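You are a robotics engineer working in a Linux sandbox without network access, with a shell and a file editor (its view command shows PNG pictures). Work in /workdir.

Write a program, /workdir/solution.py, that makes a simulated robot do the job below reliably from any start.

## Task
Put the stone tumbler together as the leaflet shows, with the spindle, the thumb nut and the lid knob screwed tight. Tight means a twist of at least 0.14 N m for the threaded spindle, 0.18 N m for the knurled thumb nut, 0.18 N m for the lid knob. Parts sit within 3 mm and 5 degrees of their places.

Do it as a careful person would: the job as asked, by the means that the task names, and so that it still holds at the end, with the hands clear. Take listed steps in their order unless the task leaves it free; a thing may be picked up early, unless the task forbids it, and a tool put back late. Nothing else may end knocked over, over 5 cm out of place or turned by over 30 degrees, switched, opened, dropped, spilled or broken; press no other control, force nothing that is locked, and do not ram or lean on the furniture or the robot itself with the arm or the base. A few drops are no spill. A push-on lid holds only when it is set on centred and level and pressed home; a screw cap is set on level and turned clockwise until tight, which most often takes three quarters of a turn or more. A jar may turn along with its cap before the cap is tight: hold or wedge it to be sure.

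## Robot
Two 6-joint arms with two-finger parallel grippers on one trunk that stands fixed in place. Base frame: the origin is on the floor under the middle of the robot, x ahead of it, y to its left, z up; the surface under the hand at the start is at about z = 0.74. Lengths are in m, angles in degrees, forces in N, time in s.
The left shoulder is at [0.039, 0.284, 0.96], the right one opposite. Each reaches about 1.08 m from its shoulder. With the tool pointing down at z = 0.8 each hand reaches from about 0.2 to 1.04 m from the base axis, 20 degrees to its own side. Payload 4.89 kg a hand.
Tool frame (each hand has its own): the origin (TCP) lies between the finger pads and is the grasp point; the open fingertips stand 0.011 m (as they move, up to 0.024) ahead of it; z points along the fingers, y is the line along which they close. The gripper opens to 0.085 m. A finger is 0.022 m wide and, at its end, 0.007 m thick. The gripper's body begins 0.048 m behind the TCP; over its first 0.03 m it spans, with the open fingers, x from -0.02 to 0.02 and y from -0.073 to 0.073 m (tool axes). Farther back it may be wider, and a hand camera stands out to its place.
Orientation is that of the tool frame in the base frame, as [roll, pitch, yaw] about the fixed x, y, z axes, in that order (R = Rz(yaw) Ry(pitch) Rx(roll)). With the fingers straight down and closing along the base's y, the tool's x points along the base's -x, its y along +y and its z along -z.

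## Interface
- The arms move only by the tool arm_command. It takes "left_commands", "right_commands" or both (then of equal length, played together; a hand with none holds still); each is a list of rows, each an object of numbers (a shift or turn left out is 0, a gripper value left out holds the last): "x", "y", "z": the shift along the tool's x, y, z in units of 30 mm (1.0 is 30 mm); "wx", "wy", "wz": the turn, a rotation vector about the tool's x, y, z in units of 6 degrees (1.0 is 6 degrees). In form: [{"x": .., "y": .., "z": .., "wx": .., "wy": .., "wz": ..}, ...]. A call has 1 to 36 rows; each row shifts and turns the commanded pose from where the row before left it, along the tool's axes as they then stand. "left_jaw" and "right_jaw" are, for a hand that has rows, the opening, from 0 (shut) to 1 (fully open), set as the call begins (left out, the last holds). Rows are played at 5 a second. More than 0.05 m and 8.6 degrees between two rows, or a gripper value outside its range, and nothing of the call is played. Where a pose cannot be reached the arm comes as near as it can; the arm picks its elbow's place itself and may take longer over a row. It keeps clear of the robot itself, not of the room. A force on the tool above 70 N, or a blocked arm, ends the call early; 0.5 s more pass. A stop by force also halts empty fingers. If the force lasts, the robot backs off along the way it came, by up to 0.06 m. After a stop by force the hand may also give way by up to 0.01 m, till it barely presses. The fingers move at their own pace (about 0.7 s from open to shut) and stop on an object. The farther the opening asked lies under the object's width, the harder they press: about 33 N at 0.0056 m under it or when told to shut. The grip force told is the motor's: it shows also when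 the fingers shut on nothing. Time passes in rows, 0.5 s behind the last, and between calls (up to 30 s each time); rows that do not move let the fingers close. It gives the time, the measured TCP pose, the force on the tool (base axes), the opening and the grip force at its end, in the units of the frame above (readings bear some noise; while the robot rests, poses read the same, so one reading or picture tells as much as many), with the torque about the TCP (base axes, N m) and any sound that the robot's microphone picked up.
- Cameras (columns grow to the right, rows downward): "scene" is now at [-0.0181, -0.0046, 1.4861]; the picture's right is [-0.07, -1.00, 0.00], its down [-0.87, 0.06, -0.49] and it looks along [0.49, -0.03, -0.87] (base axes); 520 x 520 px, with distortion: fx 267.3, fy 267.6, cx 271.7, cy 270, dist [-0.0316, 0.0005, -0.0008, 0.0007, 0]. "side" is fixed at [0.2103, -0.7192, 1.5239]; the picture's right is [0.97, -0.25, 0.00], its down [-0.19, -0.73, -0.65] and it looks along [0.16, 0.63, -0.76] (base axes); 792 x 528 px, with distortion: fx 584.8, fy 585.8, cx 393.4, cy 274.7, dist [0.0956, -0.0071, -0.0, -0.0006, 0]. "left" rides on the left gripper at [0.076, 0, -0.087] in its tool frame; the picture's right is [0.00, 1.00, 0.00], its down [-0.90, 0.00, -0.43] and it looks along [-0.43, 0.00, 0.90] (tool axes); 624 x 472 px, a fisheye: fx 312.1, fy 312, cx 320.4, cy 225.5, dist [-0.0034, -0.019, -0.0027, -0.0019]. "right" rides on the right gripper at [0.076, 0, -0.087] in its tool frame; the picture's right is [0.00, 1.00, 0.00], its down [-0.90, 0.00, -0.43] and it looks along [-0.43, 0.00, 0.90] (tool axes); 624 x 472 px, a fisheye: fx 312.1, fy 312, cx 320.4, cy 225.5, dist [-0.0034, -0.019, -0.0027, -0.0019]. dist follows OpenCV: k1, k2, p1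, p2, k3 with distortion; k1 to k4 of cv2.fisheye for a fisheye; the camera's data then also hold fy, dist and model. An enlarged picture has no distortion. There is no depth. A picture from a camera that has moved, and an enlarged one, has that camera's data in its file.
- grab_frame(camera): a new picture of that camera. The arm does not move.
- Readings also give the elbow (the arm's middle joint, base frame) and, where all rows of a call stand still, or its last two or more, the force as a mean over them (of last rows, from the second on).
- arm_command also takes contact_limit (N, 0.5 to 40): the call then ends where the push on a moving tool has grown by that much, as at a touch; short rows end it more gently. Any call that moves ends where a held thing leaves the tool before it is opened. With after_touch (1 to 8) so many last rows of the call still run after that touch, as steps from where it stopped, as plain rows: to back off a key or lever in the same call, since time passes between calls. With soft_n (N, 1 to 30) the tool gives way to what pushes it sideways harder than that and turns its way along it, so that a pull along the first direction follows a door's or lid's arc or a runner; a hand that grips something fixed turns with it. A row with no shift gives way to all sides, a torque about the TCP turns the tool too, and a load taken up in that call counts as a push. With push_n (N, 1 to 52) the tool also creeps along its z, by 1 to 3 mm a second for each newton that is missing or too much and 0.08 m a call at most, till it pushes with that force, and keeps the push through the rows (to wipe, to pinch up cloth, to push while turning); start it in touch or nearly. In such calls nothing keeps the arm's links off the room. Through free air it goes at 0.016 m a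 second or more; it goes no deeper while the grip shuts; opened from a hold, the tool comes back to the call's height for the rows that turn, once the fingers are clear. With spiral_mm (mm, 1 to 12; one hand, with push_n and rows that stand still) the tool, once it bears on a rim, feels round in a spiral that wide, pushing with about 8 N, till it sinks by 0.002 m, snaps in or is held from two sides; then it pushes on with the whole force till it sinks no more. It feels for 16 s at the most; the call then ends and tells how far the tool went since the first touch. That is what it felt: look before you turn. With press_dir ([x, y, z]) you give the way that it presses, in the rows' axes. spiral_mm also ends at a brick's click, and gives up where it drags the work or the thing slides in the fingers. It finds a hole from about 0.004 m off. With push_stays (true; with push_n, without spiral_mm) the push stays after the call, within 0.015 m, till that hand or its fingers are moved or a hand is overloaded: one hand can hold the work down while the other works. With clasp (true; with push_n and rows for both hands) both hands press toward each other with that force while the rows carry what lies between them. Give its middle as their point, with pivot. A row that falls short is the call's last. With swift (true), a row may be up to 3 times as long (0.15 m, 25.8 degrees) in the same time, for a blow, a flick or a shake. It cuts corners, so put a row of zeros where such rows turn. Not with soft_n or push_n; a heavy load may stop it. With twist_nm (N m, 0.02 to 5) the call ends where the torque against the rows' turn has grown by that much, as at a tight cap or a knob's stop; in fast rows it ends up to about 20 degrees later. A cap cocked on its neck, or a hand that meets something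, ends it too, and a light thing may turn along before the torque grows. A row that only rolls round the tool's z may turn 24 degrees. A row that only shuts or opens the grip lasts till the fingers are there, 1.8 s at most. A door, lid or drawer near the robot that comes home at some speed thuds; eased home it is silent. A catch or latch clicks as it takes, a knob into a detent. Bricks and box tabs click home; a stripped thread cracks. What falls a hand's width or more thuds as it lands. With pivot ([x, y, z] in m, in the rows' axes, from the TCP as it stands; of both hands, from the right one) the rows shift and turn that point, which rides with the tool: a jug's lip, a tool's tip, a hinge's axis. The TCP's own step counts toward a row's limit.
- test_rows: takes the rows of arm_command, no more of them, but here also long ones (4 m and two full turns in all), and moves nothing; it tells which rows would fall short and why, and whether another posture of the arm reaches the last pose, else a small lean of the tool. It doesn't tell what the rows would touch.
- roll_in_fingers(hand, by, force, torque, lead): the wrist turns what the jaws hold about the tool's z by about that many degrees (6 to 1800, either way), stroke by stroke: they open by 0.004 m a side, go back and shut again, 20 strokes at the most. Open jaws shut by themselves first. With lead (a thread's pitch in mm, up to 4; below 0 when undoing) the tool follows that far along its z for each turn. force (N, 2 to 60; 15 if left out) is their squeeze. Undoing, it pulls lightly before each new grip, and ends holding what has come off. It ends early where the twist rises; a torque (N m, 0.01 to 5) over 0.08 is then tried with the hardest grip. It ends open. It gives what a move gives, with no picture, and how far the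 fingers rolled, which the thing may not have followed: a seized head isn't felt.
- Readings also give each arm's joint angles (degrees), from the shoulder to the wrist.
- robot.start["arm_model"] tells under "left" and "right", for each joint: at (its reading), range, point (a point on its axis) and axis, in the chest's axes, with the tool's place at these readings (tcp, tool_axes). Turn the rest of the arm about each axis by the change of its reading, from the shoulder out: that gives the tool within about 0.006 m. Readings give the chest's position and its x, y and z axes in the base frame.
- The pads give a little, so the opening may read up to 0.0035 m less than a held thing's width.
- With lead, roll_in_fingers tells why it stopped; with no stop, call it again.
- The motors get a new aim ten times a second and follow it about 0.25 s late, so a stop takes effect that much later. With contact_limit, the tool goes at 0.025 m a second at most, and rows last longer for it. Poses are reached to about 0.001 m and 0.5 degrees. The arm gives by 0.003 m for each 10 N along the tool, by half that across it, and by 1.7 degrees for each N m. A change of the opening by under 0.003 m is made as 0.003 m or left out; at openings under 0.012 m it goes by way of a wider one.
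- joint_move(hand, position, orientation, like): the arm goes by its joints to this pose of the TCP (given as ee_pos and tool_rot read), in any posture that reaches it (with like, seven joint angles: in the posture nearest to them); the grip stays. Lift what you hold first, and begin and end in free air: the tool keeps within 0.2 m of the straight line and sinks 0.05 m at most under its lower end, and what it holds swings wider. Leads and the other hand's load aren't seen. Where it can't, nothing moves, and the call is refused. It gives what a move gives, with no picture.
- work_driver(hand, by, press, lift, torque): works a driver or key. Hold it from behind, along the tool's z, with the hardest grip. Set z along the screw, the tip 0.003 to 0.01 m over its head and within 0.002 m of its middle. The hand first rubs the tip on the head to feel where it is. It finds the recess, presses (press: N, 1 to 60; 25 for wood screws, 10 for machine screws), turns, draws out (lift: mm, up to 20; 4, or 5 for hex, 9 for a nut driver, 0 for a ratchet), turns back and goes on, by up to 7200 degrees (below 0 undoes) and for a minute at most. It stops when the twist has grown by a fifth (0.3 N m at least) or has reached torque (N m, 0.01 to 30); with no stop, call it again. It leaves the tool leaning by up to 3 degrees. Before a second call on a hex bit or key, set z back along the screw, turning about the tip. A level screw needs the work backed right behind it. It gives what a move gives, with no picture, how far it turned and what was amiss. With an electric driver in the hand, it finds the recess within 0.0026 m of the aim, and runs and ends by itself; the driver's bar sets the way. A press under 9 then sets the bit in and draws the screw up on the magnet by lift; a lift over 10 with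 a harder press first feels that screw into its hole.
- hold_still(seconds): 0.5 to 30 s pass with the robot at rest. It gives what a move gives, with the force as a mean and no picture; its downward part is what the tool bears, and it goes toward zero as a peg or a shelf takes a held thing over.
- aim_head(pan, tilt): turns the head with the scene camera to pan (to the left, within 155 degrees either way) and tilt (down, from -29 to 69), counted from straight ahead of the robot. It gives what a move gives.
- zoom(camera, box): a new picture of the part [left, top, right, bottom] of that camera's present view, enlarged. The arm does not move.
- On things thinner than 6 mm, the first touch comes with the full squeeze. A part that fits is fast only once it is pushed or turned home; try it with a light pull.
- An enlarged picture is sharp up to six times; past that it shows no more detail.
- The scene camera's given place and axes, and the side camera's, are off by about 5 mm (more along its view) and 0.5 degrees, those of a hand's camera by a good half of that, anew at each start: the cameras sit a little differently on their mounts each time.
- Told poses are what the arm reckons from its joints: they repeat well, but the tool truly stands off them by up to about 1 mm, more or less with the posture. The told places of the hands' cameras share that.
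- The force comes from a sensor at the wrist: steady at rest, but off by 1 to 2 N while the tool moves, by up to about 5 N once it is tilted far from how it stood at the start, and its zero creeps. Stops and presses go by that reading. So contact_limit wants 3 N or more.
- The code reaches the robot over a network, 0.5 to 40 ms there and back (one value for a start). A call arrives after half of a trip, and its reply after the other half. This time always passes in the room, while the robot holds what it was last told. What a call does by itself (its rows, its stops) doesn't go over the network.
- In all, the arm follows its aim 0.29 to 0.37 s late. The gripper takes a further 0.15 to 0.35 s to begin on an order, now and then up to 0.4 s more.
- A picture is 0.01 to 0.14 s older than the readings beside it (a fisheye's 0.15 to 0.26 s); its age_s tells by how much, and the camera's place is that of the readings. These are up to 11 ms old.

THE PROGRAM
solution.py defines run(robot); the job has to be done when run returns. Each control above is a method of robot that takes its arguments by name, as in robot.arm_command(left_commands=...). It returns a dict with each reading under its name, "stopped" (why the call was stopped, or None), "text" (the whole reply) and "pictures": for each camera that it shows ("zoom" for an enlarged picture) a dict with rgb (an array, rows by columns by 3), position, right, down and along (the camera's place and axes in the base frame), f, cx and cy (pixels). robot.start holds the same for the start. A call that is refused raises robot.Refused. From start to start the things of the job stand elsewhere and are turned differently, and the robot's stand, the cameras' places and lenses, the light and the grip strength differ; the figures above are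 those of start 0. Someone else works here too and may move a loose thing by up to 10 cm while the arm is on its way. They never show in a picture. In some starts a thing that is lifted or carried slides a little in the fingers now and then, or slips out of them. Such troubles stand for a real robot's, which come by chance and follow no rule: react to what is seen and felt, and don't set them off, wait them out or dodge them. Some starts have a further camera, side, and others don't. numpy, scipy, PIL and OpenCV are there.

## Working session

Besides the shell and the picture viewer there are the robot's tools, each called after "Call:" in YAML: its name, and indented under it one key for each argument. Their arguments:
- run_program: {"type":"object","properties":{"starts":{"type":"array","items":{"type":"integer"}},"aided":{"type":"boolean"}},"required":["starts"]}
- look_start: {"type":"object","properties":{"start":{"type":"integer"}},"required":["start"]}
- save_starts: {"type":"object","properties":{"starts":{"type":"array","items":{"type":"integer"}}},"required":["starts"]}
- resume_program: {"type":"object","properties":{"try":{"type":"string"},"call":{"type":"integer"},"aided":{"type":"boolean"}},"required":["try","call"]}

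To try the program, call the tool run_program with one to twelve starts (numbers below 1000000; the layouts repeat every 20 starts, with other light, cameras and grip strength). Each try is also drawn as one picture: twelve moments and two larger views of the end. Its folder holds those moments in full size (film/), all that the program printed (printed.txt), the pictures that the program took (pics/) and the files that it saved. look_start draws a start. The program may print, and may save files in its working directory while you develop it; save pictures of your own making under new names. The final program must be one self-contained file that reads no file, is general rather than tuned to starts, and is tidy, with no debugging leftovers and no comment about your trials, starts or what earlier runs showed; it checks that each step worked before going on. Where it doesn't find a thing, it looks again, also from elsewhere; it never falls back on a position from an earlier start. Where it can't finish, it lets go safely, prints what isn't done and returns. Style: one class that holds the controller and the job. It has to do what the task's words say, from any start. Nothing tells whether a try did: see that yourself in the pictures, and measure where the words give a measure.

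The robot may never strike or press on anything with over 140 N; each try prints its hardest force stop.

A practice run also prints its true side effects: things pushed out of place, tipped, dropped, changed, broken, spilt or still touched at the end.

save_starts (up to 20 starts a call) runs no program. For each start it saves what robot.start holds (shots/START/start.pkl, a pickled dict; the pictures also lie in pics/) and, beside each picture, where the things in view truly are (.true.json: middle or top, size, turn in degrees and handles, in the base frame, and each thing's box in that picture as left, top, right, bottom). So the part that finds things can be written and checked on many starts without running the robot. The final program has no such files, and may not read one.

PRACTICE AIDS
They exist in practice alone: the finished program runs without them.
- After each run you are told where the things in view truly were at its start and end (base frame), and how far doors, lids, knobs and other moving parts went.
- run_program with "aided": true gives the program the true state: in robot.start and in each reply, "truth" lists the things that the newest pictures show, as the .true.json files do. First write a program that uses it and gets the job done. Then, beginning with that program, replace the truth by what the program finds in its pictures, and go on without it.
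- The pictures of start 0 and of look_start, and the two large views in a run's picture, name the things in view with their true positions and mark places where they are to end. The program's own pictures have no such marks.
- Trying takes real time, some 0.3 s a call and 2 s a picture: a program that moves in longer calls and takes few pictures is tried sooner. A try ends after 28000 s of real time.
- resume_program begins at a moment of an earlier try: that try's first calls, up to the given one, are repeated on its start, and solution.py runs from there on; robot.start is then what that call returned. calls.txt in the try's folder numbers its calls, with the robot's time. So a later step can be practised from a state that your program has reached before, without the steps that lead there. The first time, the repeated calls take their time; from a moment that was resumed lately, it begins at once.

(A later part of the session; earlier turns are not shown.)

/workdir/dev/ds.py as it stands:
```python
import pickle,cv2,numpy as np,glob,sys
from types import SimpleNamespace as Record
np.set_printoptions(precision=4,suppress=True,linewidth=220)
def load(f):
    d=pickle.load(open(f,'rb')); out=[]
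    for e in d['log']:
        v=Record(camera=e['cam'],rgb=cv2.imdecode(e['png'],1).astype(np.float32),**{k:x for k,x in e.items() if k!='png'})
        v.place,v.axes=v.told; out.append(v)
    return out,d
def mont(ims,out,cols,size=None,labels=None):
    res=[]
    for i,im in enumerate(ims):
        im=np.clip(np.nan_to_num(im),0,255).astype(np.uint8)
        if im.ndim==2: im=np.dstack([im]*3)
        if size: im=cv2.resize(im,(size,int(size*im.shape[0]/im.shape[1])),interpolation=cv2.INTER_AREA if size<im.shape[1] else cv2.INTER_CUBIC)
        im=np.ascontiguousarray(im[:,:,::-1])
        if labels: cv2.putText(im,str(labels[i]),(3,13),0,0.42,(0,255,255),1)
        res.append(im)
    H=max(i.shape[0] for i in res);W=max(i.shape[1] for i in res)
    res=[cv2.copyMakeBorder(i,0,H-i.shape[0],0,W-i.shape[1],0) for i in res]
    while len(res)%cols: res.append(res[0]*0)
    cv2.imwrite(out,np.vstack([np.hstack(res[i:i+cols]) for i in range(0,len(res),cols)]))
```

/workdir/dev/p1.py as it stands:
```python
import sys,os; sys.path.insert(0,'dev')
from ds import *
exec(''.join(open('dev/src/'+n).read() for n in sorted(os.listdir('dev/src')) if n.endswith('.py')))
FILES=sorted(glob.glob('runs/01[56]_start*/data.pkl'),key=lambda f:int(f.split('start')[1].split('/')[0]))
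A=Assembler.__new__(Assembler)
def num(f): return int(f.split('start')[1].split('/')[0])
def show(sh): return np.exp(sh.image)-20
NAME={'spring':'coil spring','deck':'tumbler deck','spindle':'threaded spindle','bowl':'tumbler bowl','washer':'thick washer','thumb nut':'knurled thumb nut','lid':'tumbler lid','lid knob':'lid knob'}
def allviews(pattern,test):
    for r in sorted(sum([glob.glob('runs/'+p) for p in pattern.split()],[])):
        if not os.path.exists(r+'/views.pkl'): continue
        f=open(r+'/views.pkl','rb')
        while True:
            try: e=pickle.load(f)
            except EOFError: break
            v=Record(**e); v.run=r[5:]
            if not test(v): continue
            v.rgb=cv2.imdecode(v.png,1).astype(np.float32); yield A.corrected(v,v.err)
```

Call:
run_program:
  starts: [72,73,74,75,76,77,78,79,80,81,82,83]
  aided: true

```text
start 72: the program ran to its end; ended at 1257 s after 594 calls; force stops 0; side effects: tum nut was dropped, not set down; tum lid was dropped, not set down; tum bowl was dropped, not set down; picture: runs/029_start72/film.png
truly, at the start (base frame, m): tumbler base middle [0.48, -0.096, 0.775], turned -90.0 degrees; coil spring middle [0.337, 0.118, 0.765], turned -75.0 degrees; coil spring middle [0.383, 0.175, 0.765], turned -82.0 degrees; coil spring middle [0.373, 0.076, 0.765], turned -88.0 degrees; coil spring middle [0.412, 0.135, 0.765], turned 54.0 degrees; tumbler deck middle [0.56, 0.142, 0.771], turned -100.0 degrees; tumbler bowl middle [0.403, -0.278, 0.783], turned 88.0 degrees; thick washer middle [0.34, -0.386, 0.753], turned 173.0 degrees; tumbler lid middle [0.552, -0.363, 0.757], turned 88.0 degrees; threaded spindle middle [0.452, 0.262, 0.758], turned 71.0 degrees;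 knurled thumb nut middle [0.445, -0.39, 0.755], turned -85.0 degrees; lid knob middle [0.552, -0.229, 0.759], turned -176.0 degrees; deck board middle [0.462, 0.163, 0.746], turned -96.0 degrees; bowl board middle [0.477, -0.32, 0.746], turned -92.0 degrees; tumbler leaflet middle [0.765, -0.096, 0.873], turned -89.0 degrees
truly, at the end (base frame, m): tumbler base middle [0.48, -0.096, 0.775], turned -90.0 degrees; coil spring middle [0.442, -0.133, 0.816], turned -68.0 degrees; coil spring middle [0.518, -0.134, 0.816], turned -68.0 degrees; coil spring middle [0.442, -0.057, 0.816], turned -83.0 degrees; coil spring middle [0.518, -0.058, 0.816], turned 68.0 degrees; tumbler deck middle [0.48, -0.096, 0.844], turned -91.0 degrees; tumbler bowl middle [0.48, -0.095, 0.871], turned 92.0 degrees; thick washer middle [0.48, -0.096, 0.887], turned 172.0 degrees; tumbler lid middle [0.481, -0.096, 0.914], turned 86.0 degrees; threaded spindle middle [0.48, -0.096, 0.894], turned -133.0 degrees; knurled thumb nut middle [0.48, -0.096, 0.898], turned -76.0 degrees; lid knob middle [0.48, -0.096, 0.932], turned 64.0 degrees; deck board middle [0.462, 0.163, 0.746], turned -96.0 degrees; bowl board middle [0.477, -0.32, 0.746], turned -92.0 degrees
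Trouble: the spring left the fingers.
Trouble: the spring left the fingers.
Trouble: the bowl left the fingers.
Trouble: the thumb nut left the fingers.
Trouble: the lid left the fingers.
The tumbler is put together.
placed 11 t 1256.7

start 73: the program ran to its end; ended at 1271 s after 599 calls; force stops 0; side effects: none; picture: runs/029_start73/film.png
truly, at the start (base frame, m): tumbler base middle [0.468, -0.027, 0.775], turned -92.0 degrees; coil spring middle [0.388, 0.242, 0.765], turned -16.0 degrees; coil spring middle [0.297, 0.27, 0.765], turned -135.0 degrees; coil spring middle [0.359, 0.147, 0.765], turned 172.0 degrees; coil spring middle [0.327, 0.182, 0.765], turned -172.0 degrees; tumbler deck middle [0.5, 0.186, 0.771], turned -89.0 degrees; tumbler bowl middle [0.341, -0.28, 0.783], turned 99.0 degrees; thick washer middle [0.301, -0.402, 0.753], turned 44.0 degrees; tumbler lid middle [0.504, -0.336, 0.757], turned 99.0 degrees; threaded spindle middle [0.43, 0.311, 0.758], turned 107.0 degrees; knurled thumb nut middle [0.39, -0.379, 0.755], turned -120.0 degrees; lid knob middle [0.533, -0.205, 0.759], turned -179.0 degrees; tumbler leaflet middle [0.726, -0.064, 0.873], turned -92.0 degrees; deck board middle [0.431, 0.204, 0.746], turned -89.0 degrees; bowl board middle [0.422, -0.308, 0.746], turned -81.0 degrees
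truly, at the end (base frame, m): tumbler base middle [0.468, -0.027, 0.775], turned -92.0 degrees; coil spring middle [0.428, -0.063, 0.816], turned -23.0 degrees; coil spring middle [0.432, 0.013, 0.816], turned -133.0 degrees; coil spring middle [0.508, 0.008, 0.816], turned 173.0 degrees; coil spring middle [0.504, -0.067, 0.816], turned -160.0 degrees; tumbler deck middle [0.468, -0.027, 0.844], turned 176.0 degrees; tumbler bowl middle [0.468, -0.028, 0.871], turned 101.0 degrees; thick washer middle [0.469, -0.028, 0.887], turned 16.0 degrees; tumbler lid middle [0.469, -0.027, 0.914], turned 102.0 degrees; threaded spindle middle [0.468, -0.027, 0.894], turned 11.0 degrees; knurled thumb nut middle [0.468, -0.027, 0.898], turned -126.0 degrees; lid knob middle [0.468, -0.027, 0.932], turned 139.0 degrees; bowl board middle [0.422, -0.308, 0.746], turned -81.0 degrees; deck board middle [0.431, 0.204, 0.746], turned -89.0 degrees
Trouble: the deck left the fingers.
Trouble: the deck left the fingers.
Trouble: the fingers met something on their way to the bowl.
Trouble: the bowl left the fingers.
Trouble: the lid left the fingers.
The tumbler is put together.
placed 11 t 1271.3

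start 74: the program ran to its end; ended at 1332 s after 666 calls; force stops 0; side effects: none; picture: runs/029_start74/film.png
truly, at the start (base frame, m): tumbler base middle [0.443, 0.073, 0.775], turned -93.0 degrees; coil spring middle [0.4, 0.384, 0.765], turned 34.0 degrees; coil spring middle [0.234, 0.297, 0.749], turned -87.0 degrees; coil spring middle [0.379, 0.332, 0.765], turned -34.0 degrees; coil spring middle [0.452, 0.414, 0.765], turned -130.0 degrees; tumbler deck middle [0.493, 0.295, 0.771], turned -88.0 degrees; tumbler bowl middle [0.352, -0.147, 0.783], turned 89.0 degrees; thick washer middle [0.296, -0.25, 0.753], turned 123.0 degrees; tumbler lid middle [0.502, -0.231, 0.757], turned 89.0 degrees; threaded spindle middle [0.391, 0.443, 0.754], turned 134.0 degrees; knurled thumb nut middle [0.377, -0.27, 0.755], turned 89.0 degrees; lid knob middle [0.495, -0.108, 0.759], turned 59.0 degrees; deck board middle [0.424, 0.313, 0.746], turned -88.0 degrees; tumbler leaflet middle [0.726, 0.045, 0.873], turned -95.0 degrees; bowl board middle [0.427, -0.189, 0.746], turned -91.0 degrees
truly, at the end (base frame, m): tumbler base middle [0.443, 0.073, 0.775], turned -93.0 degrees; coil spring middle [0.407, 0.113, 0.816], turned 109.0 degrees; coil spring middle [0.402, 0.037, 0.816], turned 8.0 degrees; coil spring middle [0.478, 0.033, 0.816], turned -29.0 degrees; coil spring middle [0.483, 0.108, 0.816], turned -131.0 degrees; tumbler deck middle [0.443, 0.073, 0.844], turned -94.0 degrees; tumbler bowl middle [0.442, 0.073, 0.871], turned 84.0 degrees; thick washer middle [0.443, 0.072, 0.887], turned 110.0 degrees; tumbler lid middle [0.511, -0.132, 0.773], turned 84.0 degrees; threaded spindle middle [0.443, 0.073,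 0.894], turned -107.0 degrees; knurled thumb nut middle [0.443, 0.073, 0.898], turned 87.0 degrees; lid knob middle [0.494, -0.108, 0.759], turned 59.0 degrees; bowl board middle [0.427, -0.189, 0.746], turned -91.0 degrees; deck board middle [0.424, 0.313, 0.746], turned -88.0 degrees
Trouble: the thumb nut left the fingers.
Trouble: the lid left the fingers.
Trouble: no lid was found that can be gripped.
Trouble: no lid was found that can be gripped.
Trouble: no lid was found that can be gripped.
Trouble: no lid was found that can be gripped.
Trouble: no lid was found that can be gripped.
Trouble: no lid was found that can be gripped.
Trouble: no lid was found that can be gripped.
Not done: lid, lid knob.
placed 9 t 1331.5

start 75: the program ran to its end; ended at 847 s after 463 calls; force stops 0; side effects: none; picture: runs/029_start75/film.png
truly, at the start (base frame, m): tumbler base middle [0.495, -0.038, 0.775], turned -95.0 degrees; coil spring middle [0.426, 0.31, 0.765], turned -137.0 degrees; coil spring middle [0.494, 0.17, 0.765], turned 145.0 degrees; coil spring middle [0.424, 0.124, 0.765], turned 97.0 degrees; coil spring middle [0.455, 0.17, 0.765], turned -81.0 degrees; tumbler deck middle [0.616, 0.182, 0.771], turned -170.0 degrees; tumbler bowl middle [0.456, -0.232, 0.783], turned 88.0 degrees; thick washer middle [0.416, -0.353, 0.753], turned 88.0 degrees; tumbler lid middle [0.605, -0.318, 0.757], turned 88.0 degrees; threaded spindle middle [0.472, 0.243, 0.758], turned 122.0 degrees; knurled thumb nut middle [0.48, -0.335, 0.755], turned -74.0 degrees; lid knob middle [0.633, -0.197, 0.759], turned 88.0 degrees; deck board middle [0.522, 0.204, 0.746], turned -94.0 degrees; bowl board middle [0.531, -0.275, 0.746], turned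 -92.0 degrees; tumbler leaflet middle [0.818, 0.0, 0.873], turned -94.0 degrees
truly, at the end (base frame, m): tumbler base middle [0.551, -0.014, 0.775], turned -95.0 degrees; coil spring middle [0.51, -0.048, 0.816], turned -69.0 degrees; coil spring middle [0.593, 0.02, 0.816], turned 145.0 degrees; coil spring middle [0.517, 0.028, 0.816], turned 98.0 degrees; coil spring middle [0.585, -0.055, 0.816], turned -80.0 degrees; tumbler deck middle [0.551, -0.014, 0.844], turned 175.0 degrees; tumbler bowl middle [0.456, -0.232, 0.783], turned 88.0 degrees; thick washer middle [0.416, -0.353, 0.753], turned 88.0 degrees; tumbler lid middle [0.605, -0.318, 0.757], turned 88.0 degrees; threaded spindle middle [0.514, 0.305, 0.791], turned 107.0 degrees; knurled thumb nut middle [0.48, -0.335, 0.755], turned -74.0 degrees; lid knob middle [0.633, -0.197, 0.759], turned 88.0 degrees; bowl board middle [0.531, -0.275, 0.746], turned -92.0 degrees; deck board middle [0.522, 0.204, 0.746], turned -94.0 degrees
Trouble: the base was not seen clearly.
Trouble: the spring left the fingers.
Trouble: the deck left the fingers.
Trouble: the spindle left the fingers.
Trouble: no spindle was found that can be gripped.
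Trouble: the fingers did not close on the spindle.
Trouble: no spindle was found that can be gripped.
Trouble: no spindle was found that can be gripped.
Trouble: no spindle was found that can be gripped.
Trouble: no spindle was found that can be gripped.
Trouble: the fingers did not close on the spindle.
Not done: spindle, bowl, washer, thumb nut, lid, lid knob.
placed 5 t 847.1

start 76: the program ran to its end; ended at 1188 s after 561 calls; force stops 0; side effects: none; picture: runs/029_start76/film.png
truly, at the start (base frame, m): tumbler base middle [0.502, -0.084, 0.775], turned -98.0 degrees; coil spring middle [0.258, 0.066, 0.756], turned -156.0 degrees; coil spring middle [0.387, 0.135, 0.765], turned 116.0 degrees; coil spring middle [0.359, 0.059, 0.765], turned -178.0 degrees; coil spring middle [0.297, 0.116, 0.765], turned 145.0 degrees; tumbler deck middle [0.515, 0.13, 0.771], turned -157.0 degrees; tumbler bowl middle [0.338, -0.274, 0.783], turned 88.0 degrees; thick washer middle [0.298, -0.394, 0.753], turned 88.0 degrees; tumbler lid middle [0.487, -0.359, 0.757], turned 88.0 degrees; threaded spindle middle [0.318, 0.216, 0.758], turned -18.0 degrees; knurled thumb nut middle [0.349, -0.381, 0.755], turned -79.0 degrees; lid knob middle [0.515, -0.237, 0.759], turned 88.0 degrees; bowl board middle [0.413, -0.316, 0.746], turned -92.0 degrees; tumbler leaflet middle [0.72, -0.091, 0.873], turned -88.0 degrees; deck board middle [0.425, 0.14, 0.746], turned -90.0 degrees
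truly, at the end (base frame, m): tumbler base middle [0.502, -0.084, 0.775], turned -98.0 degrees; coil spring middle [0.545, -0.053, 0.816], turned -166.0 degrees; coil spring middle [0.458, -0.116, 0.816], turned 112.0 degrees; coil spring middle [0.47, -0.041, 0.816], turned -169.0 degrees; coil spring middle [0.534, -0.128, 0.816], turned 148.0 degrees; tumbler deck middle [0.502, -0.084, 0.844], turned 170.0 degrees; tumbler bowl middle [0.502, -0.084, 0.871], turned 86.0 degrees; thick washer middle [0.502, -0.085, 0.887], turned -145.0 degrees; tumbler lid middle [0.502, -0.084, 0.914], turned 88.0 degrees; threaded spindle middle [0.502, -0.084, 0.894], turned -136.0 degrees; knurled thumb nut middle [0.502, -0.084, 0.898], turned -92.0 degrees; lid knob middle [0.502, -0.084, 0.932], turned -5.0 degrees; bowl board middle [0.413, -0.316, 0.746], turned -92.0 degrees; deck board middle [0.425, 0.14, 0.746], turned -90.0 degrees
Trouble: the spring left the fingers.
Trouble: the fingers did not close on the spring.
Trouble: the washer left the fingers.
Trouble: the lid left the fingers.
The tumbler is put together.
placed 11 t 1187.5

start 77: the program ran to its end; ended at 1334 s after 646 calls; force stops 0; side effects: none; picture: runs/029_start77/film.png
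truly, at the start (base frame, m): tumbler base middle [0.451, -0.036, 0.775], turned 167.0 degrees; coil spring middle [0.283, 0.172, 0.765], turned -137.0 degrees; coil spring middle [0.26, 0.292, 0.765], turned 51.0 degrees; coil spring middle [0.407, 0.12, 0.765], turned 22.0 degrees; coil spring middle [0.41, 0.182, 0.765], turned -6.0 degrees; tumbler deck middle [0.503, 0.254, 0.771], turned 176.0 degrees; tumbler bowl middle [0.337, -0.23, 0.783], turned 90.0 degrees; thick washer middle [0.312, -0.366, 0.753], turned -110.0 degrees; tumbler lid middle [0.488, -0.311, 0.757], turned 90.0 degrees; threaded spindle middle [0.35, 0.241, 0.758], turned -142.0 degrees; knurled thumb nut middle [0.364, -0.353, 0.755], turned 90.0 degrees; lid knob middle [0.541, -0.209, 0.759], turned 7.0 degrees; tumbler leaflet middle [0.693, -0.014, 0.873], turned -91.0 degrees; bowl board middle [0.413, -0.271, 0.746], turned -90.0 degrees; deck board middle [0.403, 0.219, 0.746], turned -88.0 degrees
truly, at the end (base frame, m): tumbler base middle [0.451, -0.036, 0.775], turned 167.0 degrees; coil spring middle [0.479, -0.082, 0.816], turned -144.0 degrees; coil spring middle [0.405, -0.064, 0.816], turned 68.0 degrees; coil spring middle [0.497, -0.008, 0.816], turned 24.0 degrees; coil spring middle [0.423, 0.01, 0.816], turned -5.0 degrees; tumbler deck middle [0.451, -0.036, 0.844], turned 166.0 degrees; tumbler bowl middle [0.451, -0.036, 0.871], turned 76.0 degrees; thick washer middle [0.452, -0.036, 0.887], turned -114.0 degrees; tumbler lid middle [0.451, -0.035, 0.914], turned 90.0 degrees; threaded spindle middle [0.451, -0.036, 0.894], turned 168.0 degrees; knurled thumb nut middle [0.451, -0.036, 0.898], turned 129.0 degrees; lid knob middle [0.451, -0.036, 0.932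], turned -24.0 degrees; deck board middle [0.403, 0.218, 0.746], turned -88.0 degrees; bowl board middle [0.413, -0.271, 0.746], turned -90.0 degrees
Trouble: the spring left the fingers.
Trouble: the deck left the fingers.
Trouble: the spindle left the fingers.
Trouble: the spindle left the fingers.
Trouble: the bowl left the fingers.
Trouble: the bowl left the fingers.
Trouble: the washer left the fingers.
The tumbler is put together.
placed 11 t 1334.2

start 78: the program ran to its end; ended at 1146 s after 578 calls; force stops 0; side effects: none; picture: runs/029_start78/film.png
truly, at the start (base frame, m): tumbler base middle [0.447, 0.011, 0.775], turned -93.0 degrees; coil spring middle [0.357, 0.335, 0.756], turned -2.0 degrees; coil spring middle [0.425, 0.159, 0.765], turned 89.0 degrees; coil spring middle [0.579, 0.312, 0.765], turned -125.0 degrees; coil spring middle [0.463, 0.215, 0.765], turned -84.0 degrees; tumbler deck middle [0.621, 0.203, 0.771], turned 173.0 degrees; tumbler bowl middle [0.449, -0.18, 0.783], turned 90.0 degrees; thick washer middle [0.38, -0.363, 0.744], turned -14.0 degrees; tumbler lid middle [0.601, -0.26, 0.757], turned 90.0 degrees; threaded spindle middle [0.52, 0.164, 0.759], turned -63.0 degrees; knurled thumb nut middle [0.465, -0.31, 0.755], turned -22.0 degrees; lid knob middle [0.625, -0.138, 0.759], turned 90.0 degrees; bowl board middle [0.525, -0.22, 0.746], turned -90.0 degrees; tumbler leaflet middle [0.824, 0.042, 0.873], turned -87.0 degrees; deck board middle [0.525, 0.24, 0.746], turned -90.0 degrees
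truly, at the end (base frame, m): tumbler base middle [0.447, 0.011, 0.775], turned -93.0 degrees; coil spring middle [0.482, -0.029, 0.816], turned -3.0 degrees; coil spring middle [0.487, 0.047, 0.816], turned 89.0 degrees; coil spring middle [0.412, 0.052, 0.816], turned -117.0 degrees; coil spring middle [0.407, -0.024, 0.816], turned 39.0 degrees; tumbler deck middle [0.447, 0.011, 0.844], turned 175.0 degrees; tumbler bowl middle [0.447, 0.012, 0.871], turned 89.0 degrees; thick washer middle [0.447, 0.011, 0.887], turned 146.0 degrees; tumbler lid middle [0.571, -0.156, 0.769], turned 89.0 degrees; threaded spindle middle [0.447, 0.011, 0.894], turned 150.0 degrees; knurled thumb nut middle [0.447, 0.011, 0.898], turned 34.0 degrees; lid knob middle [0.627, -0.137, 0.759], turned 90.0 degrees; deck board middle [0.525, 0.24, 0.746], turned -90.0 degrees; bowl board middle [0.525, -0.22, 0.746], turned -90.0 degrees
Trouble: the fingers did not close on the spring.
Trouble: the spring left the fingers.
Trouble: the spring left the fingers.
Trouble: the washer left the fingers.
Trouble: the lid left the fingers.
Trouble: the fingers met something on their way to the lid.
Trouble: the fingers met something on their way to the lid.
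Trouble: the fingers met something on their way to the lid.
Trouble: the fingers met something on their way to the lid.
Trouble: the fingers met something on their way to the lid.
Trouble: the fingers met something on their way to the lid.
Trouble: the fingers met something on their way to the lid.
Not done: lid, lid knob.
placed 9 t 1145.7

start 79: the program ran to its end; ended at 1200 s after 560 calls; force stops 0; side effects: none; picture: runs/029_start79/film.png
truly, at the start (base frame, m): tumbler base middle [0.502, 0.065, 0.775], turned -92.0 degrees; coil spring middle [0.495, 0.301, 0.765], turned 62.0 degrees; coil spring middle [0.39, 0.37, 0.765], turned 129.0 degrees; coil spring middle [0.46, 0.338, 0.765], turned 92.0 degrees; coil spring middle [0.46, 0.4, 0.765], turned -8.0 degrees; tumbler deck middle [0.595, 0.282, 0.771], turned -92.0 degrees; tumbler bowl middle [0.446, -0.152, 0.783], turned 96.0 degrees; thick washer middle [0.505, -0.328, 0.744], turned -113.0 degrees; tumbler lid middle [0.605, -0.217, 0.757], turned 96.0 degrees; threaded spindle middle [0.466, 0.224, 0.759], turned -83.0 degrees; knurled thumb nut middle [0.503, -0.27, 0.755], turned 29.0 degrees; lid knob middle [0.606, -0.073, 0.759], turned 120.0 degrees; bowl board middle [0.525, -0.185, 0.746], turned -84.0 degrees; deck board middle [0.527, 0.304, 0.746], turned -92.0 degrees; tumbler leaflet middle [0.822, 0.076, 0.873], turned -92.0 degrees
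truly, at the end (base frame, m): tumbler base middle [0.502, 0.065, 0.775], turned -92.0 degrees; coil spring middle [0.463, 0.029, 0.816], turned 64.0 degrees; coil spring middle [0.539, 0.026, 0.816], turned 130.0 degrees; coil spring middle [0.466, 0.105, 0.816], turned 92.0 degrees; coil spring middle [0.542, 0.102, 0.816], turned 22.0 degrees; tumbler deck middle [0.502, 0.065, 0.844], turned -93.0 degrees; tumbler bowl middle [0.501, 0.065, 0.871], turned 94.0 degrees; thick washer middle [0.502, 0.065, 0.887], turned -32.0 degrees; tumbler lid middle [0.503, 0.066, 0.914], turned 95.0 degrees; threaded spindle middle [0.502, 0.065, 0.894], turned 118.0 degrees; knurled thumb nut middle [0.502, 0.065, 0.898], turned 62.0 degrees; lid knob middle [0.502, 0.065, 0.932], turned 91.0 degrees; bowl board middle [0.525, -0.185, 0.746], turned -84.0 degrees; deck board middle [0.527, 0.304, 0.746], turned -92.0 degrees
Trouble: the fingers did not close on the spring.
Trouble: the deck left the fingers.
Trouble: the spindle left the fingers.
Trouble: the fingers met something on their way to the washer.
Trouble: the lid knob left the fingers.
The tumbler is put together.
placed 11 t 1199.5

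start 80: the program ran to its end; ended at 750 s after 404 calls; force stops 0; side effects: tum spindle on the floor; picture: runs/029_start80/film.png
truly, at the start (base frame, m): tumbler base middle [0.392, -0.04, 0.775], turned -79.0 degrees; coil spring middle [0.418, 0.295, 0.765], turned -31.0 degrees; coil spring middle [0.288, 0.137, 0.765], turned 10.0 degrees; coil spring middle [0.355, 0.167, 0.765], turned 19.0 degrees; coil spring middle [0.395, 0.211, 0.765], turned 131.0 degrees; tumbler deck middle [0.49, 0.207, 0.771], turned -84.0 degrees; tumbler bowl middle [0.354, -0.249, 0.783], turned 92.0 degrees; thick washer middle [0.258, -0.408, 0.744], turned -31.0 degrees; tumbler lid middle [0.509, -0.323, 0.757], turned 92.0 degrees; threaded spindle middle [0.278, 0.223, 0.758], turned -141.0 degrees; knurled thumb nut middle [0.387, -0.37, 0.755], turned 92.0 degrees; lid knob middle [0.51, -0.202, 0.759], turned 70.0 degrees; bowl board middle [0.431, -0.286, 0.746], turned -88.0 degrees; tumbler leaflet middle [0.722, 0.017, 0.873], turned -89.0 degrees; deck board middle [0.42, 0.219, 0.746], turned -84.0 degrees
truly, at the end (base frame, m): tumbler base middle [0.392, -0.04, 0.775], turned -79.0 degrees; coil spring middle [0.436, -0.07, 0.816], turned -26.0 degrees; coil spring middle [0.347, -0.01, 0.816], turned 10.0 degrees; coil spring middle [0.362, -0.085, 0.816], turned 21.0 degrees; coil spring middle [0.422, 0.005, 0.816], turned 131.0 degrees; tumbler deck middle [0.392, -0.04, 0.844], turned -79.0 degrees; tumbler bowl middle [0.354, -0.249, 0.783], turned 92.0 degrees; thick washer middle [0.258, -0.408, 0.744], turned -31.0 degrees; tumbler lid middle [0.509, -0.323, 0.757], turned 92.0 degrees; threaded spindle middle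 [0.087, 0.314, 0.009], turned 169.0 degrees; knurled thumb nut middle [0.387, -0.37, 0.755], turned 92.0 degrees; lid knob middle [0.51, -0.202, 0.759], turned 70.0 degrees; deck board middle [0.42, 0.219, 0.746], turned -84.0 degrees; bowl board middle [0.431, -0.286, 0.746], turned -88.0 degrees
Trouble: the spindle left the fingers.
Trouble: no spindle was found that can be gripped.
Trouble: no spindle was found that can be gripped.
Trouble: no spindle was found that can be gripped.
Trouble: no spindle was found that can be gripped.
Trouble: no spindle was found that can be gripped.
Trouble: no spindle was found that can be gripped.
Trouble: no spindle was found that can be gripped.
Not done: spindle, bowl, washer, thumb nut, lid, lid knob.
placed 5 t 750.5

start 81: the program ran to its end; ended at 1385 s after 662 calls; force stops 0; side effects: none; picture: runs/029_start81/film.png
truly, at the start (base frame, m): tumbler base middle [0.402, 0.019, 0.775], turned -92.0 degrees; coil spring middle [0.288, 0.087, 0.749], turned -1.0 degrees; coil spring middle [0.319, 0.158, 0.765], turned -55.0 degrees; coil spring middle [0.318, 0.279, 0.765], turned 87.0 degrees; coil spring middle [0.347, 0.224, 0.765], turned 16.0 degrees; tumbler deck middle [0.493, 0.232, 0.771], turned -86.0 degrees; tumbler bowl middle [0.358, -0.176, 0.783], turned 88.0 degrees; thick washer middle [0.318, -0.296, 0.753], turned 88.0 degrees; tumbler lid middle [0.508, -0.261, 0.757], turned 88.0 degrees; threaded spindle middle [0.388, 0.252, 0.758], turned 167.0 degrees; knurled thumb nut middle [0.256, -0.355, 0.746], turned 97.0 degrees; lid knob middle [0.509, -0.131, 0.759], turned -163.0 degrees; deck board middle [0.424, 0.247, 0.746], turned -86.0 degrees; tumbler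 leaflet middle [0.719, 0.058, 0.873], turned -89.0 degrees; bowl board middle [0.433, -0.218, 0.746], turned -92.0 degrees
truly, at the end (base frame, m): tumbler base middle [0.402, 0.019, 0.775], turned -92.0 degrees; coil spring middle [0.438, -0.021, 0.816], turned -80.0 degrees; coil spring middle [0.442, 0.055, 0.816], turned -53.0 degrees; coil spring middle [0.362, -0.017, 0.816], turned 82.0 degrees; coil spring middle [0.366, 0.059, 0.816], turned 20.0 degrees; tumbler deck middle [0.402, 0.019, 0.844], turned -93.0 degrees; tumbler bowl middle [0.401, 0.019, 0.871], turned 81.0 degrees; thick washer middle [0.402, 0.018, 0.887], turned 82.0 degrees; tumbler lid middle [0.402, 0.018, 0.914], turned 87.0 degrees; threaded spindle middle [0.402, 0.019, 0.894], turned -114.0 degrees; knurled thumb nut middle [0.402, 0.019, 0.898], turned 75.0 degrees; lid knob middle [0.402, 0.019, 0.932], turned -102.0 degrees; bowl board middle [0.433, -0.218, 0.746], turned -92.0 degrees; deck board middle [0.424, 0.247, 0.746], turned -86.0 degrees
Trouble: the fingers met something on their way to the spring.
Trouble: the fingers met something on their way to the spring.
Trouble: the spring left the fingers.
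Trouble: the deck left the fingers.
Trouble: the washer left the fingers.
Trouble: the thumb nut left the fingers.
Trouble: the thumb nut left the fingers.
Trouble: the lid left the fingers.
Trouble: the lid knob left the fingers.
The tumbler is put together.
placed 11 t 1384.6

start 82: the program ran to its end; ended at 904 s after 468 calls; force stops 0; side effects: none; picture: runs/029_start82/film.png
truly, at the start (base frame, m): tumbler base middle [0.53, -0.039, 0.775], turned 8.0 degrees; coil spring middle [0.513, 0.275, 0.765], turned -18.0 degrees; coil spring middle [0.309, 0.069, 0.756], turned 162.0 degrees; coil spring middle [0.296, 0.173, 0.749], turned 102.0 degrees; coil spring middle [0.431, 0.234, 0.765], turned -9.0 degrees; tumbler deck middle [0.552, 0.163, 0.771], turned -91.0 degrees; tumbler bowl middle [0.407, -0.247, 0.783], turned 91.0 degrees; thick washer middle [0.396, -0.351, 0.753], turned -5.0 degrees; tumbler lid middle [0.56, -0.325, 0.757], turned 91.0 degrees; threaded spindle middle [0.385, 0.288, 0.758], turned 56.0 degrees; knurled thumb nut middle [0.459, -0.365, 0.755], turned 163.0 degrees; lid knob middle [0.552, -0.198, 0.759], turned -30.0 degrees; deck board middle [0.485, 0.184, 0.746], turned -91.0 degrees; bowl board middle [0.483, -0.286, 0.746], turned -89.0 degrees; tumbler leaflet middle [0.763, -0.038, 0.873], turned -89.0 degrees
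truly, at the end (base frame, m): tumbler base middle [0.53, -0.039, 0.775], turned 8.0 degrees; coil spring middle [0.562, 0.004, 0.816], turned -21.0 degrees; coil spring middle [0.573, -0.072, 0.816], turned 143.0 degrees; coil spring middle [0.498, -0.082, 0.816], turned 68.0 degrees; coil spring middle [0.487, -0.007, 0.816], turned -23.0 degrees; tumbler deck middle [0.53, -0.039, 0.844], turned -82.0 degrees; tumbler bowl middle [0.407, -0.247, 0.783], turned 91.0 degrees; thick washer middle [0.396, -0.351, 0.753], turned -5.0 degrees; tumbler lid middle [0.56, -0.325, 0.757], turned 91.0 degrees; threaded spindle middle [0.429, 0.492, 0.749], turned -11.0 degrees; knurled thumb nut middle [0.459, -0.365, 0.755], turned 163.0 degrees; lid knob middle [0.552, -0.198, 0.759], turned -30.0 degrees; bowl board middle [0.483, -0.286, 0.746], turned -89.0 degrees; deck board middle [0.485, 0.184, 0.746], turned -91.0 degrees
Trouble: the spring left the fingers.
Trouble: the spring left the fingers.
Trouble: the deck left the fingers.
Trouble: the spindle left the fingers.
Trouble: the fingers did not close on the spindle.
Trouble: the fingers did not close on the spindle.
Trouble: no spindle was found that can be gripped.
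Trouble: the fingers did not close on the spindle.
Trouble: the fingers did not close on the spindle.
Trouble: the fingers did not close on the spindle.
Trouble: no spindle was found that can be gripped.
Not done: spindle, bowl, washer, thumb nut, lid, lid knob.
placed 5 t 903.6

start 83: the program ran to its end; ended at 1254 s after 558 calls; force stops 0; side effects: none; picture: runs/029_start83/film.png
truly, at the start (base frame, m): tumbler base middle [0.564, -0.041, 0.775], turned -94.0 degrees; coil spring middle [0.543, 0.303, 0.756], turned -58.0 degrees; coil spring middle [0.564, 0.115, 0.765], turned 39.0 degrees; coil spring middle [0.576, 0.197, 0.765], turned 86.0 degrees; coil spring middle [0.499, 0.266, 0.765], turned 21.0 degrees; tumbler deck middle [0.694, 0.231, 0.771], turned -10.0 degrees; tumbler bowl middle [0.561, -0.235, 0.783], turned 91.0 degrees; thick washer middle [0.544, -0.375, 0.753], turned 46.0 degrees; tumbler lid middle [0.715, -0.312, 0.757], turned 91.0 degrees; threaded spindle middle [0.483, 0.207, 0.758], turned 149.0 degrees; knurled thumb nut middle [0.604, -0.354, 0.755], turned -45.0 degrees; lid knob middle [0.702, -0.191, 0.759], turned -140.0 degrees; deck board middle [0.612, 0.177, 0.746], turned -91.0 degrees; bowl board middle [0.638, -0.273, 0.746], turned -89.0 degrees; tumbler leaflet middle [0.914, -0.007, 0.873], turned -88.0 degrees
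truly, at the end (base frame, m): tumbler base middle [0.564, -0.041, 0.775], turned -94.0 degrees; coil spring middle [0.598, -0.082, 0.816], turned -60.0 degrees; coil spring middle [0.529, 0.0, 0.816], turned 63.0 degrees; coil spring middle [0.605, -0.006, 0.816], turned 90.0 degrees; coil spring middle [0.523, -0.075, 0.816], turned 17.0 degrees; tumbler deck middle [0.564, -0.041, 0.844], turned -6.0 degrees; tumbler bowl middle [0.564, -0.04, 0.871], turned 91.0 degrees; thick washer middle [0.565, -0.04, 0.887], turned 134.0 degrees; tumbler lid middle [0.564, -0.04, 0.914], turned 91.0 degrees; threaded spindle middle [0.564, -0.041, 0.894], turned -102.0 degrees; knurled thumb nut middle [0.564, -0.041, 0.898], turned -68.0 degrees; lid knob middle [0.564, -0.041, 0.932], turned -100.0 degrees; deck board middle [0.612, 0.177, 0.746], turned -91.0 degrees; bowl board middle [0.638, -0.273, 0.746], turned -89.0 degrees
Trouble: the spring left the fingers.
Trouble: the deck left the fingers.
Trouble: the thumb nut left the fingers.
The tumbler is put together.
placed 11 t 1254.1
```

```bash
cd /workdir; grep -h BASETEST runs/029*/log.txt | awk '{k=$2; a[k]=a[k]" | "$3" "$4" "$5" "$6} END{for(k in a)print k,a[k]}'; for s in 75 82; do echo "--- $s"; sed -n '/=== install spindle/,$p' runs/029_start$s/log.txt | grep "TROUBLE\|^grip\|^no grip\|^release\|INJECT\|^inspect\|^survey\|^stand\|^lying" | sed 's/np.float64//g; s/array//g; s/  */ /g' | cut -c1-150 | head -26; done
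```

```text
4  | [-1.5 0. ] 0.8 | [-1.5 -1.5] 0.6  | [-1.5 0. ] -0.4 | [-1.5 0. ] 0.2 | [0. 0.] -1.3  | [0. 0.] -1.1  | [0. 0.] -0.8  | [-1.5 0. ] 0.6 | [0. 0.] 1.0  | [0. 0.] -0.0  | [-1.5 0. ] -1.1 | [-1.5 0. ] 1.5 | [0. 1.5] -0.0 
5  | [130.5 -21. ] -4.2 | [126. -70.5] 20.6  | [-1.5 0. ] -0.8 | [0. 9.] 0.7  | [-1.5 1.5] -0.3  | [0. 1.5] -0.3  | [120. 90.] 3.7  | [0. 0.] -1.1  | [0. 0.] -0.8  | [0. 0.] -0.8  | [0. 0.] 0.6  | [ 0. -57.] 14.0 | [ 18. -84.] -0.0 | [ 18. -84.] -0.0 | [ 16.5 -84. ] | [ 18. -84.] -0.0 | [-1.5 1.5] -1.1  | [-1.5 1.5] 0.5  | [0. 1.5] 0.5  | [0. 1.5] 0.5  | [0. 1.5] 0.5  | [0. 1.5] -1.0 
7  | [-124.5 -7.5] -2.2  | [-100.5 -72. ] 11.6 | [-126. 33.] 8.2  | [-121.5 21. ] 7.9 | [-114. 39.] -9.8  | [-45. 124.5] 7.6  | [-106.5 -49.5] 8.0  | [-117. 19.5] -12.1  | [-88.5 -88.5] -29.0 
10  | [ 7.5 -19.5] -12.2 | [130.5 -82.5] 22.6  | [-123. 12.] 5.9  | [-120. -22.5] 13.2  | [ 34.5 -40.5] 3.0 | [ 0. -25.5] -0.1 | [-61.5 16.5] 4.0 
--- 75
survey [('spindle', [0.501, 0.256])]
standing 0.34
lying 0.58
inspect spindle (([0.5004, 0.2547, 0.749 ]), (202.8)) truth ([0.472, 0.243, 0.758], 99)
grip stand yaw 383 tilt -40 room 0.0130
release [0.4782 0.2465 0.7737] [ 30. -27. 48.] room 0.0232
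TROUBLE the spindle left the fingers
survey []
survey [('spindle', [0.516, 0.309])]
standing 0.39
lying 0.12
inspect spindle None truth ([0.514, 0.305, 0.791], 11)
survey [('spindle', [0.515, 0.309])]
standing 0.31
lying 0.12
inspect spindle None truth ([0.514, 0.305, 0.791], 11)
survey []
survey [('bowl', [0.456, -0.232]), ('lid', [0.606, -0.317]), ('spindle', [0.416, -0.351]), ('lid knob', [0.633, -0.196]), ('thumb nut', [0.481, -0.335
standing 0.49
lying 0.02
inspect spindle None truth ([0.514, 0.305, 0.791], 11)
survey [('bowl', [0.455, -0.233]), ('lid', [0.604, -0.318]), ('spindle', [0.416, -0.355]), ('lid knob', [0.626, -0.205]), ('thumb nut', [0.479, -0.336
standing 0.45
lying 0.01
inspect spindle None truth ([0.514, 0.305, 0.791], 11)
TROUBLE no spindle was found that can be gripped
--- 82
survey [('spindle', [0.367, 0.264])]
standing 0.3
lying 0.59
inspect spindle (([0.3647, 0.2639, 0.749 ]), (54.0)) truth ([0.384, 0.289, 0.758], 100)
grip stand yaw 54 tilt 55 room 0.0067
release [0.387 0.2334 0.7766] [ 60. 35. -20.] room 0.0210
INJECT spindle row 12 of 34
TROUBLE the spindle left the fingers
survey []
survey []
survey [('spindle', [0.417, 0.459])]
inspect spindle None truth ([0.429, 0.492, 0.749], 99)
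survey [('spindle', [0.639, -0.197])]
standing 0.08
lying 0.17
inspect spindle None truth ([0.429, 0.492, 0.749], 99)
survey [('bowl', [0.406, -0.248]), ('lid', [0.56, -0.325]), ('spindle', [0.395, -0.349]), ('lid knob', [0.55, -0.198]), ('thumb nut', [0.458, -0.365])
standing 0.52
lying 0.02
inspect spindle (([ 0.3947, -0.3498, 0.749 ]), None) truth ([0.429, 0.492, 0.749], 99)
grip fit yaw 70 tilt 0 room 0.0120
TROUBLE the fingers did not close on the spindle
survey []
survey [('spindle', [0.422, 0.463])]
inspect spindle None truth ([0.429, 0.492, 0.749], 99)
survey [('spindle', [0.638, -0.198])]
```

```bash
cd /workdir; for r in 029_start74 029_start78 025_start68; do echo "--- $r"; sed -n '/INJECT lid /,$p' runs/$r/log.txt | grep "^grip\|^no grip\|^inspect\|^survey\|^stand" | sed 's/np.float64//g; s/array//g; s/  */ /g' | cut -c1-150 | head -7; done; python - <<'E'
exec(open('dev/p1.py').read())
ims=[];lb=[]
for run,done in(('029_start74',9),('029_start78',9),('025_start68',9),('029_start75',5)):
    vs=list(allviews(run,lambda v:v.done==done and v.tag in('inspect','survey')))
    vs=[v for v in vs if v.tag=='inspect'][1:2] or vs[3:4]
    for v in vs: ims.append(v.rgb.astype(np.uint8)); lb.append(run+' '+v.tag)
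mont(ims,'my/v.png',4,330,lb)
E
```

```text
--- 029_start74
survey []
survey [('lid', [0.515, -0.131])]
standing 0.46
inspect lid None truth ([0.511, -0.132, 0.773], 14)
survey []
survey [('lid', [0.522, -0.139])]
standing 0.45
--- 029_start78
survey []
survey [('lid', [0.574, -0.157])]
standing 0.53
inspect lid (([ 0.572 , -0.1561, 0.749 ]), None) truth ([0.571, -0.156, 0.769], 11)
grip fit yaw 0 tilt 0 room 0.0130
survey [('lid', [0.574, -0.157])]
standing 0.53
--- 025_start68
survey []
survey [('lid', [0.626, -0.233])]
standing 0.47
inspect lid None truth ([0.619, -0.235, 0.773], 12)
survey []
survey [('lid', [0.626, -0.242])]
standing 0.45
```

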